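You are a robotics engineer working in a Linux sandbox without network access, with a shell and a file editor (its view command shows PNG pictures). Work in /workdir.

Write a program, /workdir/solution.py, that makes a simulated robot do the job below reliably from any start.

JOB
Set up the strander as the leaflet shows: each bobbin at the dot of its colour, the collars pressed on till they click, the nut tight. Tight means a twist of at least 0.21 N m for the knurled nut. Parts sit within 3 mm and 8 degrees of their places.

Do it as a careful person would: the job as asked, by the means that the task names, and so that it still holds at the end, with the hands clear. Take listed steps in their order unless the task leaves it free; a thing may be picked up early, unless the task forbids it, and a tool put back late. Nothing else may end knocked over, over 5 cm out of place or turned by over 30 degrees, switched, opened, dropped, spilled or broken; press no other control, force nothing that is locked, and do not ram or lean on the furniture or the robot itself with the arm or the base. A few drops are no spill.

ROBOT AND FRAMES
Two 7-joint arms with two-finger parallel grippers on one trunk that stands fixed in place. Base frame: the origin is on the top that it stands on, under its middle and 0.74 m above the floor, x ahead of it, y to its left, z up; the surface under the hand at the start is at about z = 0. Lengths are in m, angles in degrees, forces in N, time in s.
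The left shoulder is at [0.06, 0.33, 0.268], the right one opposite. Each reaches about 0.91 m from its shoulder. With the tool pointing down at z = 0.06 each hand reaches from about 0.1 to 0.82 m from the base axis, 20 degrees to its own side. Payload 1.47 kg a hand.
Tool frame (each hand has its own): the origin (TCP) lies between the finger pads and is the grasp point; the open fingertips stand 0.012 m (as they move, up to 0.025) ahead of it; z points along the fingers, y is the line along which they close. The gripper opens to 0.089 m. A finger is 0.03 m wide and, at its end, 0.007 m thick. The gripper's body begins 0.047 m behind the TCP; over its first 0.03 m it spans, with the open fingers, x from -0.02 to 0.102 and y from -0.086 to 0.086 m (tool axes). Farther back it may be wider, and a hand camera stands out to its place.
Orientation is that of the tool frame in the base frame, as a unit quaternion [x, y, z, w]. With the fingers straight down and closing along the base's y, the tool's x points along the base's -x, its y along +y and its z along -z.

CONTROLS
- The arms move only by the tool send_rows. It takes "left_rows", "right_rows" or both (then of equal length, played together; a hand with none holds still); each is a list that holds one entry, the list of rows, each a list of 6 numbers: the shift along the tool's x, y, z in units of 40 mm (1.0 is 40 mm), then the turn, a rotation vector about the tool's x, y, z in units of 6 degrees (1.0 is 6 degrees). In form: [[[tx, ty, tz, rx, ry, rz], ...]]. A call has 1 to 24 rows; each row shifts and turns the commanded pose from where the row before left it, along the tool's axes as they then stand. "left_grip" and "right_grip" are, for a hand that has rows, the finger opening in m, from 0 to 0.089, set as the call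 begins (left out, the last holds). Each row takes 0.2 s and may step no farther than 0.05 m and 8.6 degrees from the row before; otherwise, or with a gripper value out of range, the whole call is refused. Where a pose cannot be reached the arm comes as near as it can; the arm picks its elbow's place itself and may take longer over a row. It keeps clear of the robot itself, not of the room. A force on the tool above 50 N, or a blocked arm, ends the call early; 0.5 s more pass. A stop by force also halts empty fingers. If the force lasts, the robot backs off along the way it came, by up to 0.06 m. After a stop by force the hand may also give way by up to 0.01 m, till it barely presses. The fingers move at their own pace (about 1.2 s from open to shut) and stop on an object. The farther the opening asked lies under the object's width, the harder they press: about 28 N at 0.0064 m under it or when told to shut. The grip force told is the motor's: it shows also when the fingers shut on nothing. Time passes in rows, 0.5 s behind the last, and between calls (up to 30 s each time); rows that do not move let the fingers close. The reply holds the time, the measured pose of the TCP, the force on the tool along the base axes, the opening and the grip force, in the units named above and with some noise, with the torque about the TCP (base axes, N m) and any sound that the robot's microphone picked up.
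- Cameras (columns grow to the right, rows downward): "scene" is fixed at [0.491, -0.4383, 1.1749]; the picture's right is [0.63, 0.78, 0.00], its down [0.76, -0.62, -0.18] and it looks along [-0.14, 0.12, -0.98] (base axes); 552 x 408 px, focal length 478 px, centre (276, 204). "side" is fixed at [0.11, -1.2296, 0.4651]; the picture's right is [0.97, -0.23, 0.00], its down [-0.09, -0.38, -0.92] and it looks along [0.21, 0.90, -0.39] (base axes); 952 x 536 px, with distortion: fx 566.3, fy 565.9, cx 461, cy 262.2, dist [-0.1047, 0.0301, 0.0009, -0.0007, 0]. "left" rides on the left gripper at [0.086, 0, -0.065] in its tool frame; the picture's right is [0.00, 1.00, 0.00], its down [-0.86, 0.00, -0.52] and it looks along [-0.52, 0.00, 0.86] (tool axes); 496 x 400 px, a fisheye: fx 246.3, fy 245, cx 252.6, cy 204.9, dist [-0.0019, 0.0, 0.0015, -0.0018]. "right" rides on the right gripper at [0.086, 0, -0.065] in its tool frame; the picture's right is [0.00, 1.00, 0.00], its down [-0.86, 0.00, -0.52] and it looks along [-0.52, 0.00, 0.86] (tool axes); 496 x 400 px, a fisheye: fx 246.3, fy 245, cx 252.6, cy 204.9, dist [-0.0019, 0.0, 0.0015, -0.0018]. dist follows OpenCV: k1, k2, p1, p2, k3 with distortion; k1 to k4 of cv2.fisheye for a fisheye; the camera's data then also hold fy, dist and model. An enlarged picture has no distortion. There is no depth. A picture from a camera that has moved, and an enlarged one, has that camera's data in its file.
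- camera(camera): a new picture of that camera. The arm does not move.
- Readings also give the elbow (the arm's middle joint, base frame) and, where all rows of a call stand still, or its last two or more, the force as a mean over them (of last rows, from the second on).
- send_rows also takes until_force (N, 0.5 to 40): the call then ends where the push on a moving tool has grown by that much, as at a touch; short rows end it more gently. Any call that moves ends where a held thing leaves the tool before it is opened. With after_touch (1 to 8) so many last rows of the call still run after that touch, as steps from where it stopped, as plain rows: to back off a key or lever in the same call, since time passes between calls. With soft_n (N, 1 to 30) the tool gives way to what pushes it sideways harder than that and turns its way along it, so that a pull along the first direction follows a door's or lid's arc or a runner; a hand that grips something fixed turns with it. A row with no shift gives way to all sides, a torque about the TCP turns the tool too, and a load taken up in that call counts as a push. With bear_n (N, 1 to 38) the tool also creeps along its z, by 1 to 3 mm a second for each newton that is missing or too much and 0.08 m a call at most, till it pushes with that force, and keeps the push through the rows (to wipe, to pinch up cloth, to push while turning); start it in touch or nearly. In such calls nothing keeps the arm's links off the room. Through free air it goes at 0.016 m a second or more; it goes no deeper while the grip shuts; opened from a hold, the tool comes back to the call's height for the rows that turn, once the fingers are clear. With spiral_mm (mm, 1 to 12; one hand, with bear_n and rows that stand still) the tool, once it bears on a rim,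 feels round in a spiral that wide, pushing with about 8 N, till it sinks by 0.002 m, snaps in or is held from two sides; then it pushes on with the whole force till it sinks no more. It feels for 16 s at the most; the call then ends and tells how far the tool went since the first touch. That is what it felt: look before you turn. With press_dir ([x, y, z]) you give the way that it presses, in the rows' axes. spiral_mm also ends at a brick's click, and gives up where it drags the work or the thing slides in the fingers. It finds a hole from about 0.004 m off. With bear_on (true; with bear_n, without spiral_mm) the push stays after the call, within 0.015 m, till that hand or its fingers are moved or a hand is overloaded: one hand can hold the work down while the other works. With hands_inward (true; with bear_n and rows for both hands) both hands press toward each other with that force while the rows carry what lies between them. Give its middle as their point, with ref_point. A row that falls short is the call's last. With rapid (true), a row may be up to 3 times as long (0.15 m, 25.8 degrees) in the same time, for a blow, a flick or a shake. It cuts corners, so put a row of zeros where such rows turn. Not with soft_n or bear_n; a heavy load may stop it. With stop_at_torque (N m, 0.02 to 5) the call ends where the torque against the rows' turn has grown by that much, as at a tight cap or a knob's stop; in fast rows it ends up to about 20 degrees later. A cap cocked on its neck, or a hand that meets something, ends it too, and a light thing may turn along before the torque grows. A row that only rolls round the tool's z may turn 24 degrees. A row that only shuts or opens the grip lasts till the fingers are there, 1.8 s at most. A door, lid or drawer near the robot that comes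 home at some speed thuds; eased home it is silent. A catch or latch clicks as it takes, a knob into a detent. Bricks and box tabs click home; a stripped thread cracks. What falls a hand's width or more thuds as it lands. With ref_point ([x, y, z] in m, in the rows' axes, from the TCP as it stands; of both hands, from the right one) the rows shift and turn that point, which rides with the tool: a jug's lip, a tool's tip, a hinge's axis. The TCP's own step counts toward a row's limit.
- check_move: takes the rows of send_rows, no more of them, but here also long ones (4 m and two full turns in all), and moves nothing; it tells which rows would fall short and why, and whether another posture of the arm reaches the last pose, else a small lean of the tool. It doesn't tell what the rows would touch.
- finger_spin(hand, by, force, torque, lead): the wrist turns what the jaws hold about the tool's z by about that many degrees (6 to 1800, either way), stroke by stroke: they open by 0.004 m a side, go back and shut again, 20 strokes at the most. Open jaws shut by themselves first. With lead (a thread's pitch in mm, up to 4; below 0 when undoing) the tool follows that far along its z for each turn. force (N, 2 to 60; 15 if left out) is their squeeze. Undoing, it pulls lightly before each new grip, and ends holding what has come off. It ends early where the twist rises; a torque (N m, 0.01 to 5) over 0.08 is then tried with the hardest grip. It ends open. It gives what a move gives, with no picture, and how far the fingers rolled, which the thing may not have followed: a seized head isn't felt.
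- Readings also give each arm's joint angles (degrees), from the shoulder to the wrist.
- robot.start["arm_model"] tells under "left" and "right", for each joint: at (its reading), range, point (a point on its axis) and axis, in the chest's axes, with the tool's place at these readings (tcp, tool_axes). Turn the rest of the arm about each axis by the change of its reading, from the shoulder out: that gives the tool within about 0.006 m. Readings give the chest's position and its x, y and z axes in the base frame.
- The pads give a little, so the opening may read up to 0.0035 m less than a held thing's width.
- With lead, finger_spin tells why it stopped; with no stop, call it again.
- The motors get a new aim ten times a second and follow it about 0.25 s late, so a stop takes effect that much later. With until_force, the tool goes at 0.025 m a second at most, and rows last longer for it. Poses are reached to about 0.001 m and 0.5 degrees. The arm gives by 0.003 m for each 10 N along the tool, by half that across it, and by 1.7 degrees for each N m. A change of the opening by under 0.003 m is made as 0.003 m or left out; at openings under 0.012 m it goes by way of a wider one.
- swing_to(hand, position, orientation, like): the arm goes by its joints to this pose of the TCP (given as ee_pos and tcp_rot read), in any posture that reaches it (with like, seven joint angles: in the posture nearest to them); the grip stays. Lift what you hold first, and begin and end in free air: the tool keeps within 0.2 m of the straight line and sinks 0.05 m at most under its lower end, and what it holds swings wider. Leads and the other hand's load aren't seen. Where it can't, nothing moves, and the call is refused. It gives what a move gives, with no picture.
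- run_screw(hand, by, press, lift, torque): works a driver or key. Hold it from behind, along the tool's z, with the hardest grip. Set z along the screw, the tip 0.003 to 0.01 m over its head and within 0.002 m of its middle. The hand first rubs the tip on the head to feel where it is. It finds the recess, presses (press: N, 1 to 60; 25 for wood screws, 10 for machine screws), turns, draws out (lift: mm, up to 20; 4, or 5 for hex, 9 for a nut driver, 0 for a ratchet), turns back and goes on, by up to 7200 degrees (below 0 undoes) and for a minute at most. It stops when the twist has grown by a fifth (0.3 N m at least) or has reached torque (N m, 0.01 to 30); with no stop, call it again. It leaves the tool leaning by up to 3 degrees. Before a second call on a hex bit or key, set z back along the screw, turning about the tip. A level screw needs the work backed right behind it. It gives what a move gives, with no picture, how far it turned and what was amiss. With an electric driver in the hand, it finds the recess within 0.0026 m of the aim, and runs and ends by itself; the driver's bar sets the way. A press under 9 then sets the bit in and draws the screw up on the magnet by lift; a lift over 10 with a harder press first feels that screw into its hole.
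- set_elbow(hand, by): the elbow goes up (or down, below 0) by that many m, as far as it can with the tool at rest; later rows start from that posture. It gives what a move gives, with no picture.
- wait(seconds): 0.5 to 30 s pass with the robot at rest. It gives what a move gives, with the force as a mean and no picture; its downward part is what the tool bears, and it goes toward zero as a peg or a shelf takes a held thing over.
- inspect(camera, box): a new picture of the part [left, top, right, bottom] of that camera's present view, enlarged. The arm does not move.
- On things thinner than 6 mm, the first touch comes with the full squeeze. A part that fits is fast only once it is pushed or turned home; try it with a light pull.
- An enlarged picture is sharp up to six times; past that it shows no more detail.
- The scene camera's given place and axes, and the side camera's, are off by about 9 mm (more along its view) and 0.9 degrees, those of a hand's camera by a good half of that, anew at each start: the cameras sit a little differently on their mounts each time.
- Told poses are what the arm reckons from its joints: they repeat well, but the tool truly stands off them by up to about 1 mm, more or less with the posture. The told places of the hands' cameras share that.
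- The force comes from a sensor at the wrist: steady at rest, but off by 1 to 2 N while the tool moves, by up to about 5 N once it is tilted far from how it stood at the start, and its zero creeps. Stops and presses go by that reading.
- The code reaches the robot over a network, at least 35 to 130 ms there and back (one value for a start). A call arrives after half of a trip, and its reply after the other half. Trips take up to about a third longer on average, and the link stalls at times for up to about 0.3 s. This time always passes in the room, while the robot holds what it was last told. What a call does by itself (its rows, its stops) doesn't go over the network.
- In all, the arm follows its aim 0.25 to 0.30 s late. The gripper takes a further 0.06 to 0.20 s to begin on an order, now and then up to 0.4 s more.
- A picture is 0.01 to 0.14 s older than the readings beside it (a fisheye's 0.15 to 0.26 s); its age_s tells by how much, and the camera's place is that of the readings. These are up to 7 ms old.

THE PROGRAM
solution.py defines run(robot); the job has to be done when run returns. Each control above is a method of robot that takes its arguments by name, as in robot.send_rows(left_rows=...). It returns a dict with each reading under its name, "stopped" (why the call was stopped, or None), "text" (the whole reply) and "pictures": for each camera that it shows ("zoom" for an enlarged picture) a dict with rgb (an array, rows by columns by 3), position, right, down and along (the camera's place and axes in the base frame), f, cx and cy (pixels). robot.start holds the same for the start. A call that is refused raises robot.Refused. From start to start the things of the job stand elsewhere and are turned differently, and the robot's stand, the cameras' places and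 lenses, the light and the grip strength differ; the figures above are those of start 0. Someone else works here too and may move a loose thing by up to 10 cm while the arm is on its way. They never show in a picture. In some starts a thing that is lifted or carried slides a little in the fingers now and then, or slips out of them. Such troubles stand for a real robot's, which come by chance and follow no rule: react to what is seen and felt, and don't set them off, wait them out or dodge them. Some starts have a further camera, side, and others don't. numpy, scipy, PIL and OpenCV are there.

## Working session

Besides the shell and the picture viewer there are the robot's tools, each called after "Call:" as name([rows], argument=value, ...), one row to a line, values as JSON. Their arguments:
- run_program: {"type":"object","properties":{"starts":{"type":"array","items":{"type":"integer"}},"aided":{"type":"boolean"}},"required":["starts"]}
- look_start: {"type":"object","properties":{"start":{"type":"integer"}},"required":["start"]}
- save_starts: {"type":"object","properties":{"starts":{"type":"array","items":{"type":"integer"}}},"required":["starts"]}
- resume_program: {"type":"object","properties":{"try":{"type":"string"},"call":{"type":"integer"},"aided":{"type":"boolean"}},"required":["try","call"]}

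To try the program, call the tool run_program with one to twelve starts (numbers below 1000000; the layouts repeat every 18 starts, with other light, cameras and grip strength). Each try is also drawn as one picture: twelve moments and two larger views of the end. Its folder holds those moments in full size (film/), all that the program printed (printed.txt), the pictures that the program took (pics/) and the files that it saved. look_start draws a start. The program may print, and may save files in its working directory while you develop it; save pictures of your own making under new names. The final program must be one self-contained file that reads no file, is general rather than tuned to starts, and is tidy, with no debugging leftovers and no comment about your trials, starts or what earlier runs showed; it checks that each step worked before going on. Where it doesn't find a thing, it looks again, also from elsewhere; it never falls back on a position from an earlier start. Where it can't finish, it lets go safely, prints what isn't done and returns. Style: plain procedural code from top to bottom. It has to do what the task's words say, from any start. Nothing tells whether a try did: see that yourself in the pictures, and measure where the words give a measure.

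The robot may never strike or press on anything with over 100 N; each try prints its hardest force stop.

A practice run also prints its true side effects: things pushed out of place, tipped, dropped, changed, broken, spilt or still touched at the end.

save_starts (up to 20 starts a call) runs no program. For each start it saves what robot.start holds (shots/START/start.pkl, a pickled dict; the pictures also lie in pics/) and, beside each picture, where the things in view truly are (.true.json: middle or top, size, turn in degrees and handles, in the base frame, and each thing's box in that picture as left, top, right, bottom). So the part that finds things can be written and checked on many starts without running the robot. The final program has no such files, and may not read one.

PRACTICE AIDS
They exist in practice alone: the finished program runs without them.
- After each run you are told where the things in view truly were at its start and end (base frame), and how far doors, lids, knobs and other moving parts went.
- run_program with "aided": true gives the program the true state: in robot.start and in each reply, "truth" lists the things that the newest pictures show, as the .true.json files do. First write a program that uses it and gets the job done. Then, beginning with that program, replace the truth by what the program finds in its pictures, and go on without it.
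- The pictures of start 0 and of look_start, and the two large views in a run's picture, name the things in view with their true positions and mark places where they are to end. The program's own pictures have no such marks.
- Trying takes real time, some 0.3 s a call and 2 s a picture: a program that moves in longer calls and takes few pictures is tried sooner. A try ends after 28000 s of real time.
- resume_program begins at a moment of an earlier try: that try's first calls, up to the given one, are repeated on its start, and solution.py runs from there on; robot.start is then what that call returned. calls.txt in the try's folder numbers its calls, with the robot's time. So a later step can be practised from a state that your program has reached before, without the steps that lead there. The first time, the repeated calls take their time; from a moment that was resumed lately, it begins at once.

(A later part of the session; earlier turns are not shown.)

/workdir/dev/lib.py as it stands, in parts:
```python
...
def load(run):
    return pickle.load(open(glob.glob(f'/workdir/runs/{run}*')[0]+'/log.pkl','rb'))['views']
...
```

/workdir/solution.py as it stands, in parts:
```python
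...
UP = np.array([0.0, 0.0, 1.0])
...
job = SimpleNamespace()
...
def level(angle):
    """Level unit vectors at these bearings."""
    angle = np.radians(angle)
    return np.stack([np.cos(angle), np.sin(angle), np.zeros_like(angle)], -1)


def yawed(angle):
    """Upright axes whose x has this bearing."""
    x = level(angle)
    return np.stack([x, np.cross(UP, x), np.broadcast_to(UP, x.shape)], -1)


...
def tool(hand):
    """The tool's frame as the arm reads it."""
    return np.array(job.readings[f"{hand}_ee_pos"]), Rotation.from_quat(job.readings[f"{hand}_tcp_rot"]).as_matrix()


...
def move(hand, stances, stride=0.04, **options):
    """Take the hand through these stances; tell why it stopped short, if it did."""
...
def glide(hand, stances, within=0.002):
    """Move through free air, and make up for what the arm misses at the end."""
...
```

```bash
cd /workdir; cat src/f_work.py; cat dev/hooks.py dev/dbg.sh dev/build.sh dev/tr.sh dev/lib.py
```

```text
# ---------------------------------------------------------------- choosing how to carry a part

def grips_for(kind):
    """The ways to hold a part, as stances in its own frame and ordered by heading, and their prices."""
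    shape = KINDS[kind]
    if kind == "bridge":
        heading, lean, on_pad, shift = grid([0, 180], LEANS, [0], [-0.07, -0.039, 0.039, 0.07]).T
        shift *= 1 + np.minimum(np.abs(lean), 20) / 100
    else:
        heading, lean, on_pad, shift = grid(np.arange(0, 360, 15), LEANS, [-0.011, -0.006, 0, 0.006, 0.011], [0]).T
    height = shape.tips + (0.015 + on_pad * np.sign(lean)) * np.abs(np.sin(np.radians(lean)))
    anchor = np.column_stack([on_pad, 0 * lean, np.full(len(lean), fingertip(shape.width))])
    position = shift[:, None] * level(heading) + np.outer(height, UP)
    position -= np.einsum("nij,nj->ni", tool_axes(heading, lean), anchor)
    prices = (lean / 15) ** 2 + (on_pad / 0.007) ** 4 + 20 * np.abs(shift) + (150 * (height - shape.tips)) ** 2
    return np.column_stack([position, heading, lean]), np.where(height < shape.height - 0.005, prices, np.inf)


def holding(part, grips, turn=0):
    """The stances of a tool that has these grips on a part."""
    position = part.foot + grips[..., :3] @ yawed(part.yaw + turn).T
    return np.concatenate([position, grips[..., 3:] + (part.yaw + turn, 0)], -1)


def grip_on(frame, hand):
    """The tool's stance in a part's frame."""
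    (origin, axes), (position, hand_axes) = frame, tool(hand)
    return stance_of(((position - origin) @ axes, axes.T @ hand_axes))


def on_strander(part):
    return part.foot[2] == KINDS[part.kind].seat


def headroom(part):
    """How far the hand goes straight up from a grip on this part, with it or without it."""
    shape = KINDS[part.kind]
    if on_strander(part):
        return max(shape.entry - shape.seat, shape.height - shape.tips) + 0.02
    return CARRY_Z + 0.003


def wide_open(part):
    return KINDS[part.kind].width + 0.01


def grip_costs(hand, part, prices, maps):
    stances = holding(part, grips_for(part.kind)[0])
    return stance_costs(hand, stances, prices, wide_open(part), headroom(part), maps)


def however_turned(costs, kind):
    """For each grip, the least cost of the grips that are the same on a part that is turned."""
    symmetry = KINDS[kind].symmetry
    return np.tile(costs.reshape(symmetry, -1).min(0), symmetry)


def free_spots(part, heights):
    """Places on the bench with room for a part, those on its way to the strander first."""
    inner = cv2.erode(job.bench, np.uint8(ring(0, 0.03, 0.01)))
    corner, spots = job.bench_points[0, 0, :2], []
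    yaws = np.arange(0, 180, 30) if part.kind == "bridge" else [0]
    for foot, yaw in itertools.product(job.bench_points[::5, ::5][inner[::5, ::5] > 0], yaws):
        points = placed(part_points(part.kind), (foot, yawed(yaw)))
        cells = np.clip(np.int32((points[:, :2] - corner) / 0.01 + 0.5), 0, len(inner) - 1)
        if inner[cells[:, 1], cells[:, 0]].all() and overlap(heights, points) <= 0:
            spots.append(new_part(part.kind, foot, yaw, part.colour))
    return sorted(spots, key=lambda spot: apart(spot.foot, part.foot) + 1.5 * apart(spot.foot, job.strander.centre))


def plan(parts, seat):
    """The best (part, hand, costs by grip, goal): to the seat, or first to a spot that is handier."""
    kind, (grips, prices) = seat.kind, grips_for(seat.kind)
    upright = np.where((np.abs(grips[:, 4]) <= STEEPEST_SEATING) & (prices < 5), prices, np.inf)
    maps = {hand: height_maps(hand) for hand in HANDS}
    seating = {hand: however_turned(grip_costs(hand, seat, upright, maps[hand]), kind) for hand in HANDS}
    takes = []
    for part, hand in itertools.product(parts, HANDS):
        variety = seat.setbacks * (job.random.random(len(prices)) + 2 * job.random.random())
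        takes.append((part, hand, grip_costs(hand, part, prices + variety, height_maps(hand, part))))
    best = min(((part, hand, costs + seating[hand], seat) for part, hand, costs in takes), key=lambda way: way[2].min())
    part, hand, taking = min(takes, key=lambda take: take[2].min())
    least = taking.min() + min(costs.min() for costs in seating.values()) + RELAY_PRICE
    if best[2].min() > least:
        handy = however_turned(np.where(taking < taking.min() + 3, RELAY_PRICE, np.inf), kind)
        for spot in free_spots(part, maps[hand][-1])[:200]:
            costs = taking + however_turned(grip_costs(hand, spot, handy, maps[hand]), kind)
            if costs.min() < best[2].min():
                costs += min(grip_costs(then, spot, seating[then], maps[then]).min() for then in HANDS)
            if costs.min() < best[2].min():
                best = (part, hand, costs, spot)
            if best[2].min() < least + 1:
                break
    return best


def find(seat):
    """A loose part for this seat, just seen from above."""
    unvisited = list(lookouts())
    for _ in range(len(unvisited) + 10):
        known = [part for part in job.loose if name_of(part) == name_of(seat)]
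        if known:
            part, hand, costs, _ = plan(known, seat)
            hands = [hand] if np.isfinite(costs.min()) else HANDS
            look_at(part.foot, hands, 0.27, holding(part, grips_for(part.kind)[0])[costs.argmin(), 3])
            job.loose = [listed for listed in job.loose if listed is not part]
            for seen in sorted(job.loose, key=lambda seen: apart(seen.foot, part.foot)):
                if name_of(seen) == name_of(seat) and apart(seen.foot, part.foot) < 0.015:
                    return seen
        elif unvisited:
            with contextlib.suppress(Setback):
                look_at(unvisited.pop(0), HANDS, 0.34)
    raise Setback(f"the {name_of(seat)} is not to be found")


# ---------------------------------------------------------------- taking and setting down

def part_close_up(hand, kind, frame):
    shape = KINDS[kind]
    return close_up(hand, frame[0] + frame[1][:, 2] * shape.height * 0.7, 0.07 if kind == "bridge" else shape.radius + 0.014)


def measure(hand, part, spread):
    """[x, y, z, yaw] of an upright part near where it is expected, from a close-up; None if it is not there."""
    view = part_close_up(hand, part.kind, (part.foot, yawed(part.yaw)))
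    fit, share = fit_part(view, part, spread)
    return fit if share > 0.6 else None


def take(hand, part, costs):
    """Pick a part off the bench by the cheapest grip that the arm can get to; tell the grip."""
    shape, rise = KINDS[part.kind], headroom(part)
    park(other(hand))
    set_jaws(hand, wide_open(part))
    grips, _ = grips_for(part.kind)
    grip = grips[go_to_best(hand, holding(part, grips), costs, rise, height_maps(hand, part))]
    fit = measure(hand, part, (0.002, 0.002, 0))
    if fit is None or apart(fit, part.foot) > 0.006:
        raise Setback(f"the {name_of(part)} is not where it was")
    turn = part.yaw - fit[3] if part.kind == "plate" else 0
    part.foot, part.yaw = fit[:3], fit[3]
    stance = holding(part, grip, turn)
    glide(hand, [raised(stance, rise)], 0.001)
    if not in_reach(hand, np.linspace(raised(stance, rise), stance, 4)):
        raise Setback(f"the {hand} hand does not reach down to the {name_of(part)}")
    if move(hand, [stance], 0.005, until_force=6):
        raise Setback(f"the fingers met something beside the {name_of(part)}")
    set_jaws(hand, shape.width - 0.008)
    if abs(jaws(hand) - shape.width) > 0.0035:
        set_jaws(hand, wide_open(part))
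        raise Setback(f"the fingers missed the {name_of(part)}")
    job.loose = [listed for listed in job.loose if listed is not part]
    position, axes = tool(hand)
    centred = part.foot + axes[:, 1] * ((position - part.foot) @ axes[:, 1]) * (1, 1, 0)
    job.held = SimpleNamespace(hand=hand, part=part, grip=grip_on((centred, yawed(part.yaw)), hand))
    glide(hand, [raised(stance, rise)])


def slide_out(part):
    """Draw a part out of a nook with the shut fingertips on its top."""
    shape, (grips, prices) = KINDS[part.kind], grips_for(part.kind)
    heading, lean = grid(np.arange(0, 360, 15), [-30, -20, -10, 0, 10, 20, 30]).T
    edge = np.column_stack([-0.015 * np.sign(lean), 0 * lean, np.full(len(lean), fingertip(0.0))])
    touch = np.column_stack([shape.height * UP - np.einsum("nij,nj->ni", tool_axes(heading, lean), edge), heading, lean])
    maps, ways = {hand: height_maps(hand, part) for hand in HANDS}, []
    for direction, distance in grid(np.arange(0, 360, 30), [0.025, 0.05, 0.08]):
        feet = np.linspace(part.foot, part.foot + distance * level(direction), 7)
        if overlap(maps["left"][0], placed(part_points(part.kind), (feet[1:], yawed(part.yaw)))).max() > 0:
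            continue
        end = new_part(part.kind, feet[-1], part.yaw, part.colour)
        then = min(grip_costs(hand, end, np.where(prices < 3, prices, np.inf), maps[hand]).min() for hand in HANDS)
        stances = touch + np.r_[part.foot - 0.5 * shape.radius * level(direction), 0, 0]
        for hand in HANDS:
            costs = then + 20 * distance + (lean / 15) ** 2
            for foot in feet[::2]:
                costs = stance_costs(hand, stances + np.r_[foot - part.foot, 0, 0], costs, 0.0, 0.05, maps[hand])
            ways.append((hand, stances, costs, end))
    hand, stances, costs, end = min(ways, key=lambda way: way[2].min(), default=[None] * 4)
    if not ways or not np.isfinite(costs.min()):
        raise Setback(f"no hand can get at the {name_of(part)}")
    park(other(hand))
    set_jaws(hand, 0.0)
    stance = stances[go_to_best(hand, stances, costs, 0.05, maps[hand])]
    glide(hand, [raised(stance, 0.006)], 0.001)
    if abs(lower(hand, stance)) > 0.004:
        raise Setback(f"the {name_of(part)} is not under the fingertips")
    position, axes = job.aim[hand]
    rows = rows_along(job.aim[hand], [stance_of((position + end.foot - part.foot, axes))], 0.004)
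    bear_down(hand, 6, rows)
    part.foot = end.foot
    lift(hand, stance[2] + 0.05)


def check_grip():
    """See how the part sits in the fingers now."""
    hand, part, grip = job.held.hand, job.held.part, job.held.grip
    shape, (position, axes) = KINDS[part.kind], tool(hand)
    if abs(jaws(hand) - shape.width) > 0.0035:
        raise Setback(f"the {name_of(part)} is no longer between the pads")
    own = axes @ tool_axes(grip[3], grip[4]).T
    foot = position - own @ grip[:3]

    def frames_for(guesses):
        tipped = Rotation.from_rotvec(np.outer(guesses[:, 3], axes[:, 1]), degrees=True).as_matrix()
        turned = tipped @ own @ yawed(guesses[:, 4])
        return foot + guesses[:, :3] @ axes.T + shape.height * (own[:, 2] - turned[..., 2]), turned

    view = part_close_up(hand, part.kind, (foot, own))
    edges = outline(part.kind, bearing((view.position - foot) @ own))
    spread = (0.002, 0.0005, 0.002, 2, {"plate": 2, "bridge": 0.3}.get(part.kind, 0))
    fit, share = fit_outline(view, edges, frames_for, np.zeros(5), spread, 0.002)
    if share < 0.4:
        raise Setback(f"the {name_of(part)} sits askew in the fingers")
    origin, turned = frames_for(fit[None])
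    job.held.grip = grip_on((origin[0], turned[0]), hand)


def bear_down(hand, force, rows=(STILL,) * 3, **options):
    """Push straight down with a force through these rows; tell what was felt and heard."""
    reply = send(hand, list(rows), bear_n=force, press_dir=(-UP @ tool(hand)[1]).tolist(), **options)
    job.aim[hand] = tool(hand)
    return reply["text"]


def lower(hand, home):
    """Go straight down toward a stance till something bears; tell how far above it that is."""
    below = stance_of(job.aim[hand])
    below[2] = home[2] - 0.005
    move(hand, [below], 0.002, until_force=5)
    return tool(hand)[0][2] - home[2]


def press_collar(hand, home):
    """Press the held collar on till it clicks; tell if it did."""
    for force in (10, 18, 26, 33):
        if "snap" in bear_down(hand, force):
            return True
    return False


def slide_on(hand, goal, home):
    """Lower the held part on to its place, feeling for the way in if it catches; tell if it got there."""
    left = lower(hand, home)
    if goal.kind == "collar" and on_strander(goal):
        return press_collar(hand, home)
    for _ in range(2):
        if left > 0.0025 and on_strander(goal):
            bear_down(hand, 10, spiral_mm=3)
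            left = lower(hand, home)
    return left < 0.0025


def set_down(goal):
    """Carry the held part to a goal, set it there, let go and lift the hand."""
    hand, shape, rise = job.held.hand, KINDS[goal.kind], headroom(goal)
    grip, maps = job.held.grip, height_maps(hand)
    if on_strander(goal):
        goal.foot = goal.foot + job.strander.shift[hand]
    turns = np.arange(0, 360, 360 / shape.symmetry)
    stances = np.array([holding(goal, grip, turn) for turn in turns])
    turning = np.abs(wrap(stances[:, 3] - stance_of(job.aim[hand])[3])) / 360
    costs = stance_costs(hand, stances, turning, wide_open(goal), rise, maps)
    load = (part_points(goal.kind) - grip[:3]) @ tool_axes(grip[3], grip[4])
    goal.yaw += turns[go_to_best(hand, stances, costs, rise, maps, load)]
    for _ in range(3):
        check_grip()
        home = holding(goal, job.held.grip)
        glide(hand, [raised(home, rise)])
        glide(hand, [raised(home, 0.005 + (shape.entry - shape.seat) * on_strander(goal))], 0.0005)
        if slide_on(hand, goal, home):
            break
        lift(hand, home[2] + rise)
    else:
        raise Setback(f"the {name_of(goal)} does not go on")
    set_jaws(hand, wide_open(goal))
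    job.held = None
    lift(hand, home[2] + rise)


def lift(hand, z):
    """Raise the hand straight up to this height."""
    stance = stance_of(job.aim[hand])
    stance[2] = max(stance[2], z)
    glide(hand, [stance])


def is_seated(hand, seat):
    fit = measure(hand, seat, (0.0007, 0.0007, 0.002))
    return fit is not None and apart(fit, seat.foot) < 0.0025 and abs(fit[2] - seat.foot[2]) < 0.0025


def tighten(nut):
    """Run the nut down its thread till the twist has risen."""
    (grips, prices), rise = grips_for("nut"), headroom(nut)
    grips = grips[prices == 0]
    maps = {hand: height_maps(hand) for hand in HANDS}
    costs = {hand: stance_costs(hand, holding(nut, grips), 0, wide_open(nut), rise, maps[hand]) for hand in HANDS}
    hand = min(HANDS, key=lambda hand: costs[hand].min() + (hand in job.parked))
    nut.foot = job.strander.centre + job.strander.shift[hand] + nut.foot[2] * UP
    stances = holding(nut, grips)
    park(other(hand))
    set_jaws(hand, wide_open(nut))
    turning = np.abs(wrap(stances[:, 3] - stance_of(job.aim[hand])[3])) / 360
    stance = stances[go_to_best(hand, stances, costs[hand] + turning, rise, maps[hand])]
    glide(hand, [stance], 0.0005)
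    for _ in range(8):
        reply = call("finger_spin", hand=hand, by=1800, lead=THREAD_PITCH_MM, torque=NUT_TORQUE)
        job.aim[hand] = tool(hand)
        if reply["stopped"]:
            break
    lift(hand, stance[2] + rise)
    nut.foot[2] -= THREAD_TRAVEL
    if "torque asked" not in (reply["stopped"] or "") or not is_seated(hand, nut):
        raise Setback("the nut is not tight")


def mount(seat):
    """Bring a part to its seat, by way of a handier spot if need be, and check that it sits."""
    for _ in range(4):
        part, hand, costs, goal = plan([find(seat)], seat)
        if not np.isfinite(costs.min()):
            slide_out(part)
            continue
        take(hand, part, costs)
        goal = copy.deepcopy(goal)
        set_down(goal)
        if not on_strander(goal):
            job.loose.append(goal)
        elif is_seated(hand, goal):
            if goal.kind == "nut":
                tighten(goal)
            job.seated.append(goal)
            return
        else:
            raise Setback(f"the {name_of(seat)} is not on its seat")
    raise Setback(f"the {name_of(seat)} does not come within reach")


def recover():
    """Put down what a hand still holds, and lift the working hand clear."""
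    if job.held and abs(jaws(job.held.hand) - KINDS[job.held.part.kind].width) < 0.0035:
        hand, part = job.held.hand, job.held.part
        maps = height_maps(hand)
        part.foot = tool(hand)[0] * (1, 1, 0)
        for spot in free_spots(part, maps[-1])[:60]:
            if stance_costs(hand, holding(spot, job.held.grip[None]), 0, wide_open(spot), headroom(spot), maps)[0] < 1:
                set_down(spot)
                job.loose.append(spot)
                break
    job.held = None
    for hand in set(HANDS) - job.parked:
        lift(hand, 0.1)


def seats_by_step():
    """The leaflet's steps, each as the seats that it fills."""
    centre, yaw = job.strander.centre, job.strander.yaw
    steps = [[("bobbin", spindle(number), 0, colour) for colour, number in spindles_by_colour().items()],
             [("collar", spindle(number), 0, None) for number in range(6)],
             [("plate", centre, yaw + 30, None)], [("nut", centre, 0, None)],
             [("bridge", centre, yaw, None)], [("die", centre, 0, None)]]
    return [[new_part(kind, place + KINDS[kind].seat * UP, turn, colour) for kind, place, turn, colour in step]
            for step in steps]


def run(robot):
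    chest = np.array(robot.start["chest position"])
    vars(job).update(
        robot=robot, readings=dict(robot.start), random=np.random.default_rng(0), gain={}, lens={}, aim={},
        shoulder={hand: chest + robot.start["arm_model"][hand]["point"][0] for hand in HANDS},
        mount={hand: np.zeros(6) for hand in HANDS}, parked=set(), held=None, seated=[], loose=[], dots=[], bench=0)
    get_bearings()
    for hand in sorted(HANDS, key=lambda hand: apart(job.shoulder[hand], job.strander.centre), reverse=False):
        park(other(hand))
        calibrate(hand)
    take_stock()
    for step in seats_by_step():
        while step:
            seat = step.pop(0)
            try:
                mount(seat)
            except Setback as setback:
                print(f"Setback: {setback}")
                recover()
                seat.setbacks += 1
                if seat.setbacks > 3:
                    return
                step.append(seat)
    for hand in HANDS:
        park(hand)
    print("The strander is set up.")


# ================================================================ practice hooks (never in the final file)
import pickle as _pk, time as _tm, traceback as _tb
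_L = {'views': [], 'truth': {}}
_t0 = _tm.time()
def _say(*a):
    with open('trace.txt', 'a') as f: print('%6.1f' % job.readings.get('time_s', 0), *a, file=f)
np.set_printoptions(precision=4, suppress=True, linewidth=200)
_call = call
def call(control, **k):
    r = _call(control, **k)
    if 'pictures' in r and r['pictures']:
        cam = k.get('camera')
        _L['views'].append(dict(camera=cam, picture=list(r['pictures'].values())[0], truth=r.get('truth'), mount=dict(job.mount), gain=job.gain,
            tool=tool(cam) if cam in HANDS else None, jaws=jaws(cam) if cam in HANDS else None, by=[f.name for f in _tb.extract_stack()[-6:-1]],
            state=_pk.dumps({n: getattr(job, n, None) for n in ('strander', 'leaflet', 'wall_yaw', 'seated', 'loose')})))
        _say('  picture', len(_L['views']) - 1, control, cam)
    elif control != 'wait':
        h = k.get('hand') or ('left' if 'left_rows' in k else 'right')
        extra = [l[:150] for l in r['text'].split('\n') if l and not l.startswith(('left_', 'right_', 'chest', 'time_s', 'right joints', 'left joints', 'truth'))]
        _say('  ', control[:5], h[0], len(k[h + '_rows'][0]) if h + '_rows' in k else '', {a: (np.round(b, 3).tolist()) for a, b in k.items() if 'rows' not in a and a != 'hand'} or '', stance_of(tool(h)), 'F', r[h + '_ft_force'], 'w', jaws(h),
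             'J', np.round(r[h + '_joint angles']).astype(int).tolist(), extra or '')
    return r
_in_reach = in_reach
def in_reach(hand, stances):
    ok = _in_reach(hand, stances)
    if not ok:
        marks = np.unique(np.linspace(0, len(stances) - 2, 20).astype(int))
        rows = rows_along(job.aim[hand], [*stances[marks], stances[-1]], 1.0, 180)
        _say('NOT IN REACH', hand, stances[-1], len(rows), job.robot.check_move(**{f"{hand}_rows": [rows]})["text"][:300].replace('\n', ' '))
    return ok
def _trace(name, show=lambda a, r: ''):
    f = globals().get(name)
    if f is None: return
    def g(*a, **k):
        try:
            r = f(*a, **k)
        except Setback as e:
            _say('SETBACK in', name, e); raise
        _say(name, show(a, r))
        return r
    globals()[name] = g
_trace('calibrate', lambda a, r: (a[0], job.strander.centre, job.strander.yaw, job.strander.shift[a[0]], job.mount[a[0]][:3] * 1000, np.degrees(job.mount[a[0]][3:]), len(job.dots)))
_trace('dots_in', lambda a, r: [d[0] for d in r])
_trace('park', lambda a, r: a[0])
_trace('look_at', lambda a, r: (a[0], len(job.loose)))
_trace('plan', lambda a, r: (name_of(r[0]), r[0].foot, r[1], 'cost %.1f' % r[2].min(), grips_for(r[0].kind)[0][r[2].argmin()][3:], 'to', r[3].foot))
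_trace('measure', lambda a, r: (name_of(a[1]), None if r is None else ((r[:3] - a[1].foot) * 1000).round(1), None if r is None else round(r[3], 1), _L.get('fit', [0, 0])[1]))
_trace('check_grip', lambda a, r: ((_L['fit'][0] * (1000, 1000, 1000, 1, 1)).round(2), _L['fit'][1]))
_trace('lower', lambda a, r: '%.1f mm' % (r * 1000))
_trace('mount', lambda a, r: '==== DONE ' + name_of(a[0]))
_trace('take', lambda a, r: (name_of(a[1]), job.held.grip))
_trace('recover')
_fit = fit_outline
def fit_outline(view, edges, frames_for, start, spread, pull=0.0):
    r = _fit(view, edges, frames_for, start, spread, pull)
    _L['fit'] = (r[0], round(r[1], 2))
    if _L['views'] and view.fisheye is None:
        _L['views'][-1]['overlay'] = project(view, placed(edges[:, 0], frames_for(r[0][None])))[0]
        _L['views'][-1]['held'] = _pk.dumps(job.held)
    return r
_run = run
def run(robot):
    try:
        _run(robot)
    except Exception:
        print(_tb.format_exc()[-1500:])
    finally:
        _pk.dump(_L, open('log.pkl', 'wb'))
        print('real %.0f s, robot %.0f s' % (_tm.time() - _t0, job.readings.get('time_s', 0)))
#!/bin/bash
cd /workdir && dev/build.sh solution.py src/*.py dev/hooks.py && wc -l solution.py
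#!/bin/bash
# usage: build.sh out file... ; joins with two blank lines
out=$1; shift
python3 - "$out" "$@" <<'PY'
import sys
open(sys.argv[1],'w').write('\n\n\n'.join(open(f).read().strip('\n') for f in sys.argv[2:])+'\n')
compile(open(sys.argv[1]).read(),sys.argv[1],'exec')
PY
#!/bin/bash
# tr.sh run [from] [to] [all]: trace without plain moves
f=$(ls -d /workdir/runs/$1*)/trace.txt
awk -v a=${2:-0} -v b=${3:-1e9} '$1>=a && $1<=b' $f | { if [ "$4" = all ]; then cat; else grep -vE "^ *[0-9.]+ +(send_ [lr] [0-9]+ +\[[^']*$|set_e|park|dots_in|picture)"; fi; } | sed -E "s/  +/ /g; s/np.float64//g; s/array//g; s/\[ /[/g; s/ \]/]/g; s/, /,/g; s/the force on the tool changed by as much.*/TOUCH/; s/stopped in row/row/" | cut -c1-${W:-210}
import pickle,json,glob,sys,time,os
exec(''.join(open(f).read()+'\n' for f in sorted(glob.glob('/workdir/src/*.py'))))
np.set_printoptions(precision=4, suppress=True, linewidth=200)
job.shoulder={'left':np.array([.06,.33,.268]),'right':np.array([.06,-.33,.268])}
def load(run):
    return pickle.load(open(glob.glob(f'/workdir/runs/{run}*')[0]+'/log.pkl','rb'))['views']
def restore(v,mount=None):
    job.gain=v['gain'];job.mount=mount or v['mount'];job.__dict__.update(pickle.loads(v['state']))
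    return as_view(v['camera'],v['picture'])
def save(name,ims,cols,scale=1):
    ims=[cv2.resize(np.uint8(np.clip(i,0,255)),None,fx=scale,fy=scale,interpolation=cv2.INTER_AREA if scale<1 else cv2.INTER_CUBIC) for i in ims]
    h=max(i.shape[0] for i in ims);w=max(i.shape[1] for i in ims)
    ims=[np.pad(i,((0,h-i.shape[0]),(0,w-i.shape[1]),(0,0))) for i in ims]
    while len(ims)%cols: ims.append(0*ims[0])
    cv2.imwrite('/workdir/pics/'+name,np.vstack([np.hstack(ims[k:k+cols]) for k in range(0,len(ims),cols)])[...,::-1])
```

```bash
cd /workdir; ls runs; cat dev/ov.py; W=230 dev/tr.sh 013 560 700 | tail -60
```

```text
001_start0
003_start0
005_start0
006_start0
007_start0
008_start0
009_start0
011_start0
012_start3
013_start7
# ov.py run idx... : close-ups with fitted outlines
exec(open('/workdir/dev/lib.py').read())
V=load(sys.argv[1]);ims=[];sel=sys.argv[2:]
idx=[i for i,v in enumerate(V) if sel[0] in v['by']][int(sel[1]) if len(sel)>1 else 0:int(sel[2]) if len(sel)>2 else None] if not sel[0].lstrip('-').isdigit() else [int(a) for a in sel]
for i in idx:
    v=V[i];im=np.ascontiguousarray(np.uint8(np.clip(restore(v).image,0,255)))
    for p in v.get('overlay',[]): cv2.circle(im,tuple(np.int32(np.clip(p,-999,999)*8)),9,(0,255,255),-1,cv2.LINE_AA,3)
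    cv2.putText(im,f"{i} {[b for b in v['by'] if b not in ('g','call','close_up','part_close_up')][-1]}",(4,20),0,.7,(255,0,255),2);ims.append(im)
save('m.png',ims,int(os.environ.get('C',4)),float(os.environ.get('S',.6)))
 561.1 send_ l 1 {'left_grip': 0.062} [0.2795 0.1208 0.0805 269.0169 1.7079] F [-0.5,0.4,0.3] w 0.062 J [36,-17,7,162,7,34,-53] 
 563.4 measure ('white bobbin',([-1. ,0.2,0.7]),(180.0),0.99)
 563.4 mount ==== DONE white bobbin
 563.4 plan ('brown bobbin',([0.2848,0.3751,0.]),'left','cost 1.6',([300.,0.]),'to',([0.3688,0.1256,0.04]))
 572.4 look_at (([0.2848,0.3751,0.]),11)
 572.4 plan ('brown bobbin',([0.285 ,0.3751,0.]),'left','cost 2.6',([75.,0.]),'to',([0.3688,0.1256,0.04]))
 574.0 send_ l 1 {'left_grip': 0.062} [0.2767 0.3891 0.1954 -59.8452 0.3128] F [-0.5,0.6,0.4] w 0.062 J [-1,-53,-13,162,-10,71,-65] 
 582.3 measure ('brown bobbin',([-0.6,0.6,0.]),(0.0),1.0)
 586.7 send_ l 14 {'until_force': 6} [0.2841 0.375 0.041 74.725 -0.0911] F [-0.5,0.6,0.4] w 0.062 J [-21,-25,14,177,13,28,55] 
 588.7 send_ l 1 {'left_grip': 0.044} [0.2842 0.375 0.0411 75.207 -0.0908] F [-0.2,0.8,0.4] w 0.0508 J [-21,-25,14,177,13,28,56] 
 589.8 take ('brown bobbin',([-0.0001,-0.0007,0.0411,75.207 ,-0.0908]))
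 598.1 check_grip (([-0.02,-0.02,-0.16,-0.87,0.]),0.86)
 607.7 send_ l 24 {'until_force': 5} [0.369 0.1256 0.1024 60.0026 0.8819] F [-0.4,0.3,-1.5] w 0.0508 J [0,-8,34,147,6,40,90] 
 610.9 send_ l 14 {'until_force': 5} [0.3689 0.1257 0.0812 60.0997 0.5531] F [-0.5,0.2,-1.5] w 0.0508 J [0,-4,35,149,3,35,91] ["row 13 (left hand): TOUCH
 610.9 lower 0.3 mm
 612.1 send_ l 1 {'left_grip': 0.062} [0.369 0.1257 0.0813 60.0997 0.5531] F [-0.6,0.5,0.5] w 0.0616 J [0,-4,35,149,3,35,91] 
 614.4 measure ('brown bobbin',([1. ,1.2,0.3]),(345.0),0.93)
 614.4 mount ==== DONE brown bobbin
 614.4 plan ('collar',([0.3937,-0.2359,0.]),'left','cost 0.7',([300.,0.]),'to',([0.2813,0.1257,0.091]))
 624.7 look_at (([0.3937,-0.2359,0.]),10)
 624.7 plan ('collar',([0.3976,-0.2355,0.]),'left','cost 0.7',([300.,0.]),'to',([0.2813,0.1257,0.091]))
 626.9 send_ l 1 {'left_grip': 0.034} [0.386 -0.2217 0.1949 -59.7454 -0.1988] F [-0.6,0.6,0.4] w 0.0335 J [46,38,20,71,-12,73,6] 
 631.1 measure ('collar',([-0.6,0.4,0.]),(0.0),0.92)
 637.1 send_ l 14 {'until_force': 6} [0.3972 -0.2357 0.0286 -60.258 -0.23] F [-0.5,0.5,0.4] w 0.0335 J [48,52,16,75,-16,56,8] 
 638.9 send_ l 1 {'left_grip': 0.016} [0.3972 -0.2358 0.0287 -60.258 -0.23] F [-0.6,0.5,0.6] w 0.0236 J [48,52,16,75,-16,56,8] 
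 640.1 take ('collar',([0.0002,-0.0007,0.0287,-60.258 ,-0.23]))
 647.6 check_grip (([-1.63,0.4 ,1.32,-1.61,0.]),0.91)
 652.8 send_ l 12 {'until_force': 5} [0.2824 0.1237 0.1339 -60.2567 1.4351] F [-0.3,0.5,0.7] w 0.0236 J [30,-27,13,159,9,46,-24] ["row 6 (left hand): TOUCH
 652.8 lower 12.5 mm
 654.0 send_ l 3 {'bear_n': 10,'press_dir': [-0.025,0.001,1.0]} [0.2829 0.1233 0.1335 -60.2567 1.4351] F [-2.7,1.0,9.1] w 0.0236 J [30,-27,13,159,9,46,-24] 
 655.3 send_ l 3 {'bear_n': 18,'press_dir': [-0.025,0.001,1.0]} [0.2837 0.1224 0.1318 -60.2587 1.6492] F [-5.0,1.3,15.9] w 0.0236 J [30,-26,13,159,9,46,-24] 
 656.5 send_ l 3 {'bear_n': 26,'press_dir': [-0.029,-0.002,1.0]} [0.2842 0.1209 0.1274 -60.2555 1.7898] F [-3.9,1.1,21.0] w 0.0236 J [30,-26,13,159,9,44,-24] 
 657.7 send_ l 3 {'bear_n': 33,'press_dir': [-0.031,0.002,1.0]} [0.2844 0.1204 0.1211 -60.407 2.0298] F [-6.0,2.9,27.0] w 0.0236 J [30,-25,14,160,9,42,-24] 
 660.3 check_grip (([-4.61,0.03,0.94,-3.76,0.]),0.49)
 667.7 send_ l 12 {'until_force': 5} [0.2841 0.1212 0.1219 -60.4845 4.6959] F [0.0,0.9,1.1] w 0.0232 J [31,-27,12,162,11,40,-26] ["row 12 (left hand): TOUCH
 667.7 lower -0.7 mm
 668.9 send_ l 3 {'bear_n': 10,'press_dir': [-0.082,-0.005,0.997]} [0.2843 0.121 0.1218 -60.4164 4.6754] F [-1.2,5.3,9.8] w 0.0236 J [31,-27,12,162,11,40,-26] 
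 670.1 send_ l 3 {'bear_n': 18,'press_dir': [-0.082,-0.001,0.997]} [0.2845 0.1207 0.1212 -60.474 4.6795] F [-5.0,7.5,17.9] w 0.0232 J [31,-26,12,162,11,40,-26] 
 671.3 send_ l 3 {'bear_n': 26,'press_dir': [-0.082,-0.001,0.997]} [0.2849 0.1197 0.1191 -60.4778 4.9927] F [-6.0,6.7,21.7] w 0.0236 J [31,-26,12,162,11,39,-26] 
 672.5 send_ l 3 {'bear_n': 33,'press_dir': [-0.087,-0.002,0.996]} [0.286 0.1185 0.1165 -60.4164 4.6754] F [-8.6,6.1,32.8] w 0.0232 J [31,-25,13,162,11,39,-26] 
 675.3 SETBACK in check_grip the collar sits askew in the fingers
 675.3 SETBACK in mount the collar sits askew in the fingers
 681.6 check_grip (([5.78,-0.02,-9.46,1.43,0.]),0.41)
 685.6 send_ l 6 {'until_force': 5} [0.1506 0.0993 0.0262 -60.3099 3.895] F [-0.2,0.8,0.9] w 0.0232 J [54,-17,22,176,18,16,-3] ["row 3 (left hand): TOUCH
 685.6 lower 4.2 mm
 687.6 SETBACK in check_grip the collar sits askew in the fingers
 687.6 SETBACK in recover the collar sits askew in the fingers
```

View /workdir/pics/m.png

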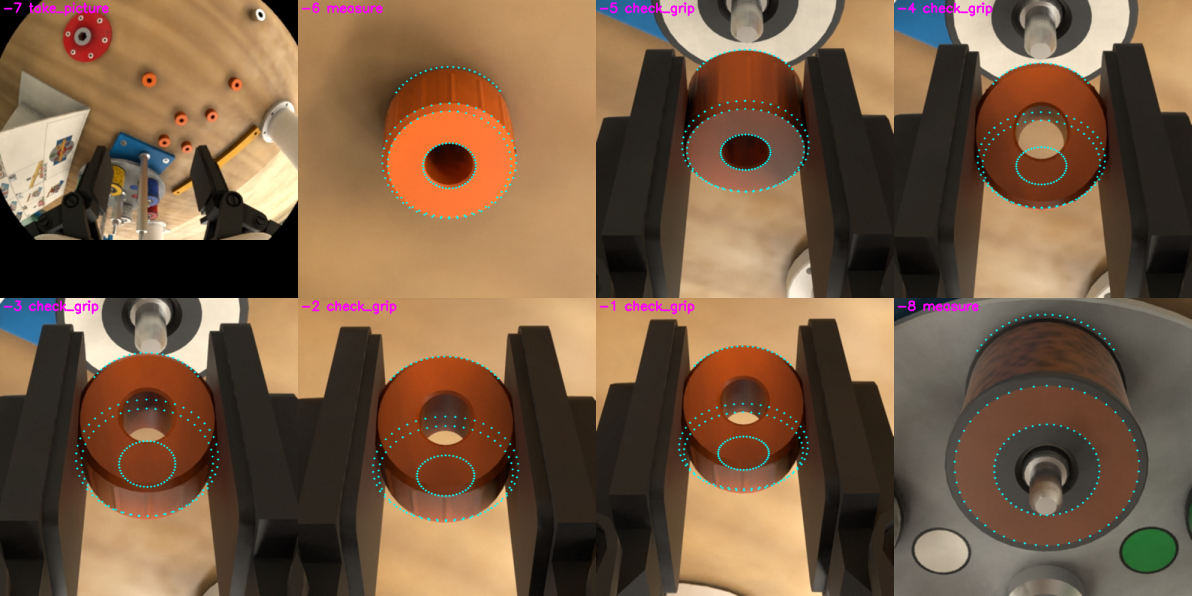

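View /workdir/start0/pics/000_scene.png

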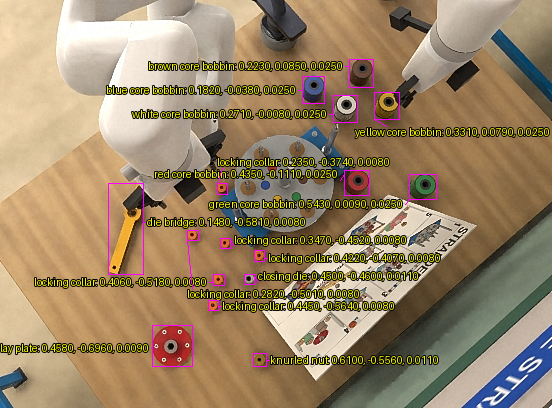

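```bash
cd /workdir; ls runs/013_start7 | head; awk 'NR<4' runs/013_start7/calls.txt | cut -c1-200; grep -nE " 6[2-5][0-9]\.[0-9]" runs/013_start7/calls.txt | cut -c1-160 | head -40; python3 - <<'E'
exec(open('/workdir/dev/lib.py').read())
V=load('013')
for i in (-7,-6,-5):
    print(i,V[i]['tool'][0])
    for t in V[i]['truth'] or []: print('   ',json.dumps(t)[:300])
    if i==-7: print()
s=pickle.loads(V[-5]['state']);print(s['strander'])
E
```

```text
calls.txt
film
film.png
log.pkl
pics
printed.txt
solution.py
trace.txt
1 1.6 s check_move
2 5.0 s send_rows
3 6.1 s set_elbow
405:405 621.6 s send_rows
406:406 622.8 s set_elbow
407:407 623.6 s send_rows
408:408 624.7 s wait
409:409 624.7 s camera
410:410 626.9 s send_rows
411:411 627.0 s check_move
412:412 628.0 s send_rows
413:413 630.0 s send_rows
414:414 631.1 s wait
415:415 631.1 s inspect
416:416 632.1 s send_rows
417:417 633.7 s send_rows
418:418 633.7 s check_move
419:419 637.1 s send_rows
420:420 638.9 s send_rows
421:421 640.1 s send_rows
422:422 640.1 s check_move
423:423 643.1 s send_rows
424:424 645.8 s send_rows
425:425 646.6 s send_rows
426:426 647.6 s wait
427:427 647.7 s inspect
428:428 648.7 s send_rows
429:429 649.5 s send_rows
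430:430 650.3 s send_rows
431:431 651.1 s send_rows
432:432 652.8 s send_rows
433:433 654.0 s send_rows
434:434 655.3 s send_rows
435:435 656.5 s send_rows
436:436 657.7 s send_rows
437:437 658.5 s send_rows
438:438 659.3 s send_rows
-7 [ 0.386  -0.2217  0.1949]
    {"name": "red core bobbin", "centre": [0.237, 0.05, 0.065], "size": [0.052, 0.052, 0.05], "yaw": -41.0, "tilt": 0, "foot_top_z": [0.04, 0.09]}
    {"name": "blue core bobbin", "centre": [0.281, -0.026, 0.065], "size": [0.052, 0.052, 0.05], "yaw": -148.0, "tilt": 0, "foot_top_z": [0.04, 0.09]}
    {"name": "yellow core bobbin", "centre": [0.368, -0.026, 0.065], "size": [0.052, 0.052, 0.05], "yaw": 169.0, "tilt": 0, "foot_top_z": [0.04, 0.09]}
    {"name": "green core bobbin", "centre": [0.414, 0.05, 0.065], "size": [0.052, 0.052, 0.05], "yaw": 168.0, "tilt": 0, "foot_top_z": [0.04, 0.09]}
    {"name": "brown core bobbin", "centre": [0.37, 0.126, 0.065], "size": [0.052, 0.052, 0.05], "yaw": 88.0, "tilt": 0, "foot_top_z": [0.04, 0.09]}
    {"name": "white core bobbin", "centre": [0.28, 0.126, 0.065], "size": [0.052, 0.052, 0.05], "yaw": -85.0, "tilt": 0, "foot_top_z": [0.04, 0.09]}
    {"name": "lay plate", "centre": [0.53, -0.253, 0.009], "size": [0.091, 0.092, 0.018], "yaw": -78.0, "tilt": 0, "foot_top_z": [0.0, 0.018]}
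    {"name": "die bridge", "centre": [0.141, -0.13, 0.008], "size": [0.3, 0.04, 0.015], "yaw": 81.0, "tilt": 0, "foot_top_z": [0.0, 0.015]}
    {"name": "closing die", "centre": [0.301, -0.456, 0.011], "size": [0.024, 0.024, 0.021], "yaw": -52.0, "tilt": 0, "foot_top_z": [0.0, 0.021]}
    {"name": "locking collar", "centre": [0.252, -0.147, 0.008], "size": [0.024, 0.024, 0.016], "yaw": -126.0, "tilt": 0, "foot_top_z": [0.0, 0.016]}
    {"name": "locking collar", "centre": [0.307, -0.199, 0.008], "size": [0.024, 0.024, 0.016], "yaw": 143.0, "tilt": 0, "foot_top_z": [0.0, 0.016]}
    {"name": "locking collar", "centre": [0.258, -0.316, 0.008], "size": [0.024, 0.024, 0.016], "yaw": -171.0, "tilt": 0, "foot_top_z": [0.0, 0.016]}
    {"name": "locking collar", "centre": [0.306, -0.138, 0.008], "size": [0.024, 0.024, 0.016], "yaw": -180.0, "tilt": 0, "foot_top_z": [0.0, 0.016]}
    {"name": "locking collar", "centre": [0.257, -0.237, 0.008], "size": [0.024, 0.024, 0.016], "yaw": -162.0, "tilt": 0, "foot_top_z": [0.0, 0.016]}
    {"name": "locking collar", "centre": [0.397, -0.235, 0.008], "size": [0.024, 0.024, 0.016], "yaw": 105.0, "tilt": 0, "foot_top_z": [0.0, 0.016]}
    {"name": "knurled nut", "centre": [0.498, -0.371, 0.011], "size": [0.028, 0.028, 0.021], "yaw": 46.0, "tilt": 0, "foot_top_z": [0.0, 0.021]}

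-6 [ 0.3981 -0.2354  0.0935]
    {"name": "red core bobbin", "centre": [0.237, 0.05, 0.065], "size": [0.052, 0.052, 0.05], "yaw": -41.0, "tilt": 0, "foot_top_z": [0.04, 0.09]}
    {"name": "blue core bobbin", "centre": [0.281, -0.026, 0.065], "size": [0.052, 0.052, 0.05], "yaw": -148.0, "tilt": 0, "foot_top_z": [0.04, 0.09]}
    {"name": "yellow core bobbin", "centre": [0.368, -0.026, 0.065], "size": [0.052, 0.052, 0.05], "yaw": 169.0, "tilt": 0, "foot_top_z": [0.04, 0.09]}
    {"name": "green core bobbin", "centre": [0.414, 0.05, 0.065], "size": [0.052, 0.052, 0.05], "yaw": 168.0, "tilt": 0, "foot_top_z": [0.04, 0.09]}
    {"name": "brown core bobbin", "centre": [0.37, 0.126, 0.065], "size": [0.052, 0.052, 0.05], "yaw": 88.0, "tilt": 0, "foot_top_z": [0.04, 0.09]}
    {"name": "white core bobbin", "centre": [0.28, 0.126, 0.065], "size": [0.052, 0.052, 0.05], "yaw": -85.0, "tilt": 0, "foot_top_z": [0.04, 0.09]}
    {"name": "lay plate", "centre": [0.53, -0.253, 0.009], "size": [0.091, 0.092, 0.018], "yaw": -78.0, "tilt": 0, "foot_top_z": [0.0, 0.018]}
    {"name": "die bridge", "centre": [0.141, -0.13, 0.008], "size": [0.3, 0.04, 0.015], "yaw": 81.0, "tilt": 0, "foot_top_z": [0.0, 0.015]}
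    {"name": "closing die", "centre": [0.301, -0.456, 0.011], "size": [0.024, 0.024, 0.021], "yaw": -52.0, "tilt": 0, "foot_top_z": [0.0, 0.021]}
    {"name": "locking collar", "centre": [0.252, -0.147, 0.008], "size": [0.024, 0.024, 0.016], "yaw": -126.0, "tilt": 0, "foot_top_z": [0.0, 0.016]}
    {"name": "locking collar", "centre": [0.307, -0.199, 0.008], "size": [0.024, 0.024, 0.016], "yaw": 143.0, "tilt": 0, "foot_top_z": [0.0, 0.016]}
    {"name": "locking collar", "centre": [0.258, -0.316, 0.008], "size": [0.024, 0.024, 0.016], "yaw": -171.0, "tilt": 0, "foot_top_z": [0.0, 0.016]}
    {"name": "locking collar", "centre": [0.306, -0.138, 0.008], "size": [0.024, 0.024, 0.016], "yaw": -180.0, "tilt": 0, "foot_top_z": [0.0, 0.016]}
    {"name": "locking collar", "centre": [0.257, -0.237, 0.008], "size": [0.024, 0.024, 0.016], "yaw": -162.0, "tilt": 0, "foot_top_z": [0.0, 0.016]}
    {"name": "locking collar", "centre": [0.397, -0.235, 0.008], "size": [0.024, 0.024, 0.016], "yaw": 105.0, "tilt": 0, "foot_top_z": [0.0, 0.016]}
    {"name": "knurled nut", "centre": [0.498, -0.371, 0.011], "size": [0.028, 0.028, 0.021], "yaw": 46.0, "tilt": 0, "foot_top_z": [0.0, 0.021]}
-5 [0.282  0.1256 0.1538]
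    {"name": "red core bobbin", "centre": [0.237, 0.05, 0.065], "size": [0.052, 0.052, 0.05], "yaw": -41.0, "tilt": 0, "foot_top_z": [0.04, 0.09]}
    {"name": "blue core bobbin", "centre": [0.281, -0.026, 0.065], "size": [0.052, 0.052, 0.05], "yaw": -148.0, "tilt": 0, "foot_top_z": [0.04, 0.09]}
    {"name": "yellow core bobbin", "centre": [0.368, -0.026, 0.065], "size": [0.052, 0.052, 0.05], "yaw": 169.0, "tilt": 0, "foot_top_z": [0.04, 0.09]}
    {"name": "green core bobbin", "centre": [0.414, 0.05, 0.065], "size": [0.052, 0.052, 0.05], "yaw": 168.0, "tilt": 0, "foot_top_z": [0.04, 0.09]}
    {"name": "brown core bobbin", "centre": [0.37, 0.126, 0.065], "size": [0.052, 0.052, 0.05], "yaw": 88.0, "tilt": 0, "foot_top_z": [0.04, 0.09]}
    {"name": "white core bobbin", "centre": [0.28, 0.126, 0.065], "size": [0.052, 0.052, 0.05], "yaw": -85.0, "tilt": 0, "foot_top_z": [0.04, 0.09]}
    {"name": "lay plate", "centre": [0.53, -0.253, 0.009], "size": [0.091, 0.092, 0.018], "yaw": -78.0, "tilt": 0, "foot_top_z": [0.0, 0.018]}
    {"name": "die bridge", "centre": [0.141, -0.13, 0.008], "size": [0.3, 0.04, 0.015], "yaw": 81.0, "tilt": 0, "foot_top_z": [0.0, 0.015]}
    {"name": "closing die", "centre": [0.301, -0.456, 0.011], "size": [0.024, 0.024, 0.021], "yaw": -52.0, "tilt": 0, "foot_top_z": [0.0, 0.021]}
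    {"name": "locking collar", "centre": [0.252, -0.147, 0.008], "size": [0.024, 0.024, 0.016], "yaw": -126.0, "tilt": 0, "foot_top_z": [0.0, 0.016]}
    {"name": "locking collar", "centre": [0.307, -0.199, 0.008], "size": [0.024, 0.024, 0.016], "yaw": 143.0, "tilt": 0, "foot_top_z": [0.0, 0.016]}
    {"name": "locking collar", "centre": [0.258, -0.316, 0.008], "size": [0.024, 0.024, 0.016], "yaw": -171.0, "tilt": 0, "foot_top_z": [0.0, 0.016]}
    {"name": "locking collar", "centre": [0.306, -0.138, 0.008], "size": [0.024, 0.024, 0.016], "yaw": -180.0, "tilt": 0, "foot_top_z": [0.0, 0.016]}
    {"name": "locking collar", "centre": [0.257, -0.237, 0.008], "size": [0.024, 0.024, 0.016], "yaw": -162.0, "tilt": 0, "foot_top_z": [0.0, 0.016]}
    {"name": "locking collar", "centre": [0.282, 0.126, 0.133], "size": [0.024, 0.024, 0.016], "yaw": 105.0, "tilt": 0, "foot_top_z": [0.125, 0.141]}
    {"name": "knurled nut", "centre": [0.498, -0.371, 0.011], "size": [0.028, 0.028, 0.021], "yaw": 46.0, "tilt": 0, "foot_top_z": [0.0, 0.021]}
namespace(centre=array([0.325 , 0.0499, 0.    ]), yaw=np.float64(89.93278161544535), shift={'left': array([0., 0., 0.]), 'right': array([ 0.    , -0.0004,  0.    ])})
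```

```bash
cd /workdir; cat > dev/z_exp1.py <<'E'
def run(robot):
    np.set_printoptions(precision=4, suppress=True, linewidth=200)
    vars(job).update(robot=robot, readings=dict(robot.start), aim={})
    h='left'; job.aim[h]=tool(h)
    sp=np.array([0.28125,0.1258,0.])
    st=lambda dx,dy,z: np.r_[sp+UP*(z+0.0287)+dx*level(-60.)+dy*level(30.),-60,0]
    glide(h,[st(0,0,0.112)],0.0005)
    def show(tag):
        p=tool(h)[0]; r=job.readings
        d=p-sp
        print(tag,'x %.1f y %.1f foot %.1f'%(d@level(-60.)*1e3,d@level(30.)*1e3,(p[2]-0.0287)*1e3),'F',np.round(np.array(r[h+'_ft_force'])@yawed(-60.),1),[l for l in r['text'].split('\n') if 'heard' in l])
    show('free')
    for dx,dy in [(0,0),(1,0),(-1,0),(2,0),(-2,0),(3,0),(-3,0),(0,1),(0,-1),(0,2),(0,-2),(0,3),(0,-3)]:
        glide(h,[st(dx/1e3,dy/1e3,0.108)],0.0005)
        move(h,[st(dx/1e3,dy/1e3,0.094)],0.0007,until_force=2.5)
        show((dx,dy))
        glide(h,[st(dx/1e3,dy/1e3,0.108)],0.001)
    glide(h,[st(0,0,0.108)],0.0005)
    for z in np.arange(0.107,0.081,-0.0015):
        move(h,[st(0,0,z)]); show('%.1f'%(z*1e3))
E
dev/build.sh solution.py src/*.py dev/z_exp1.py
```

```text
(no output)
```

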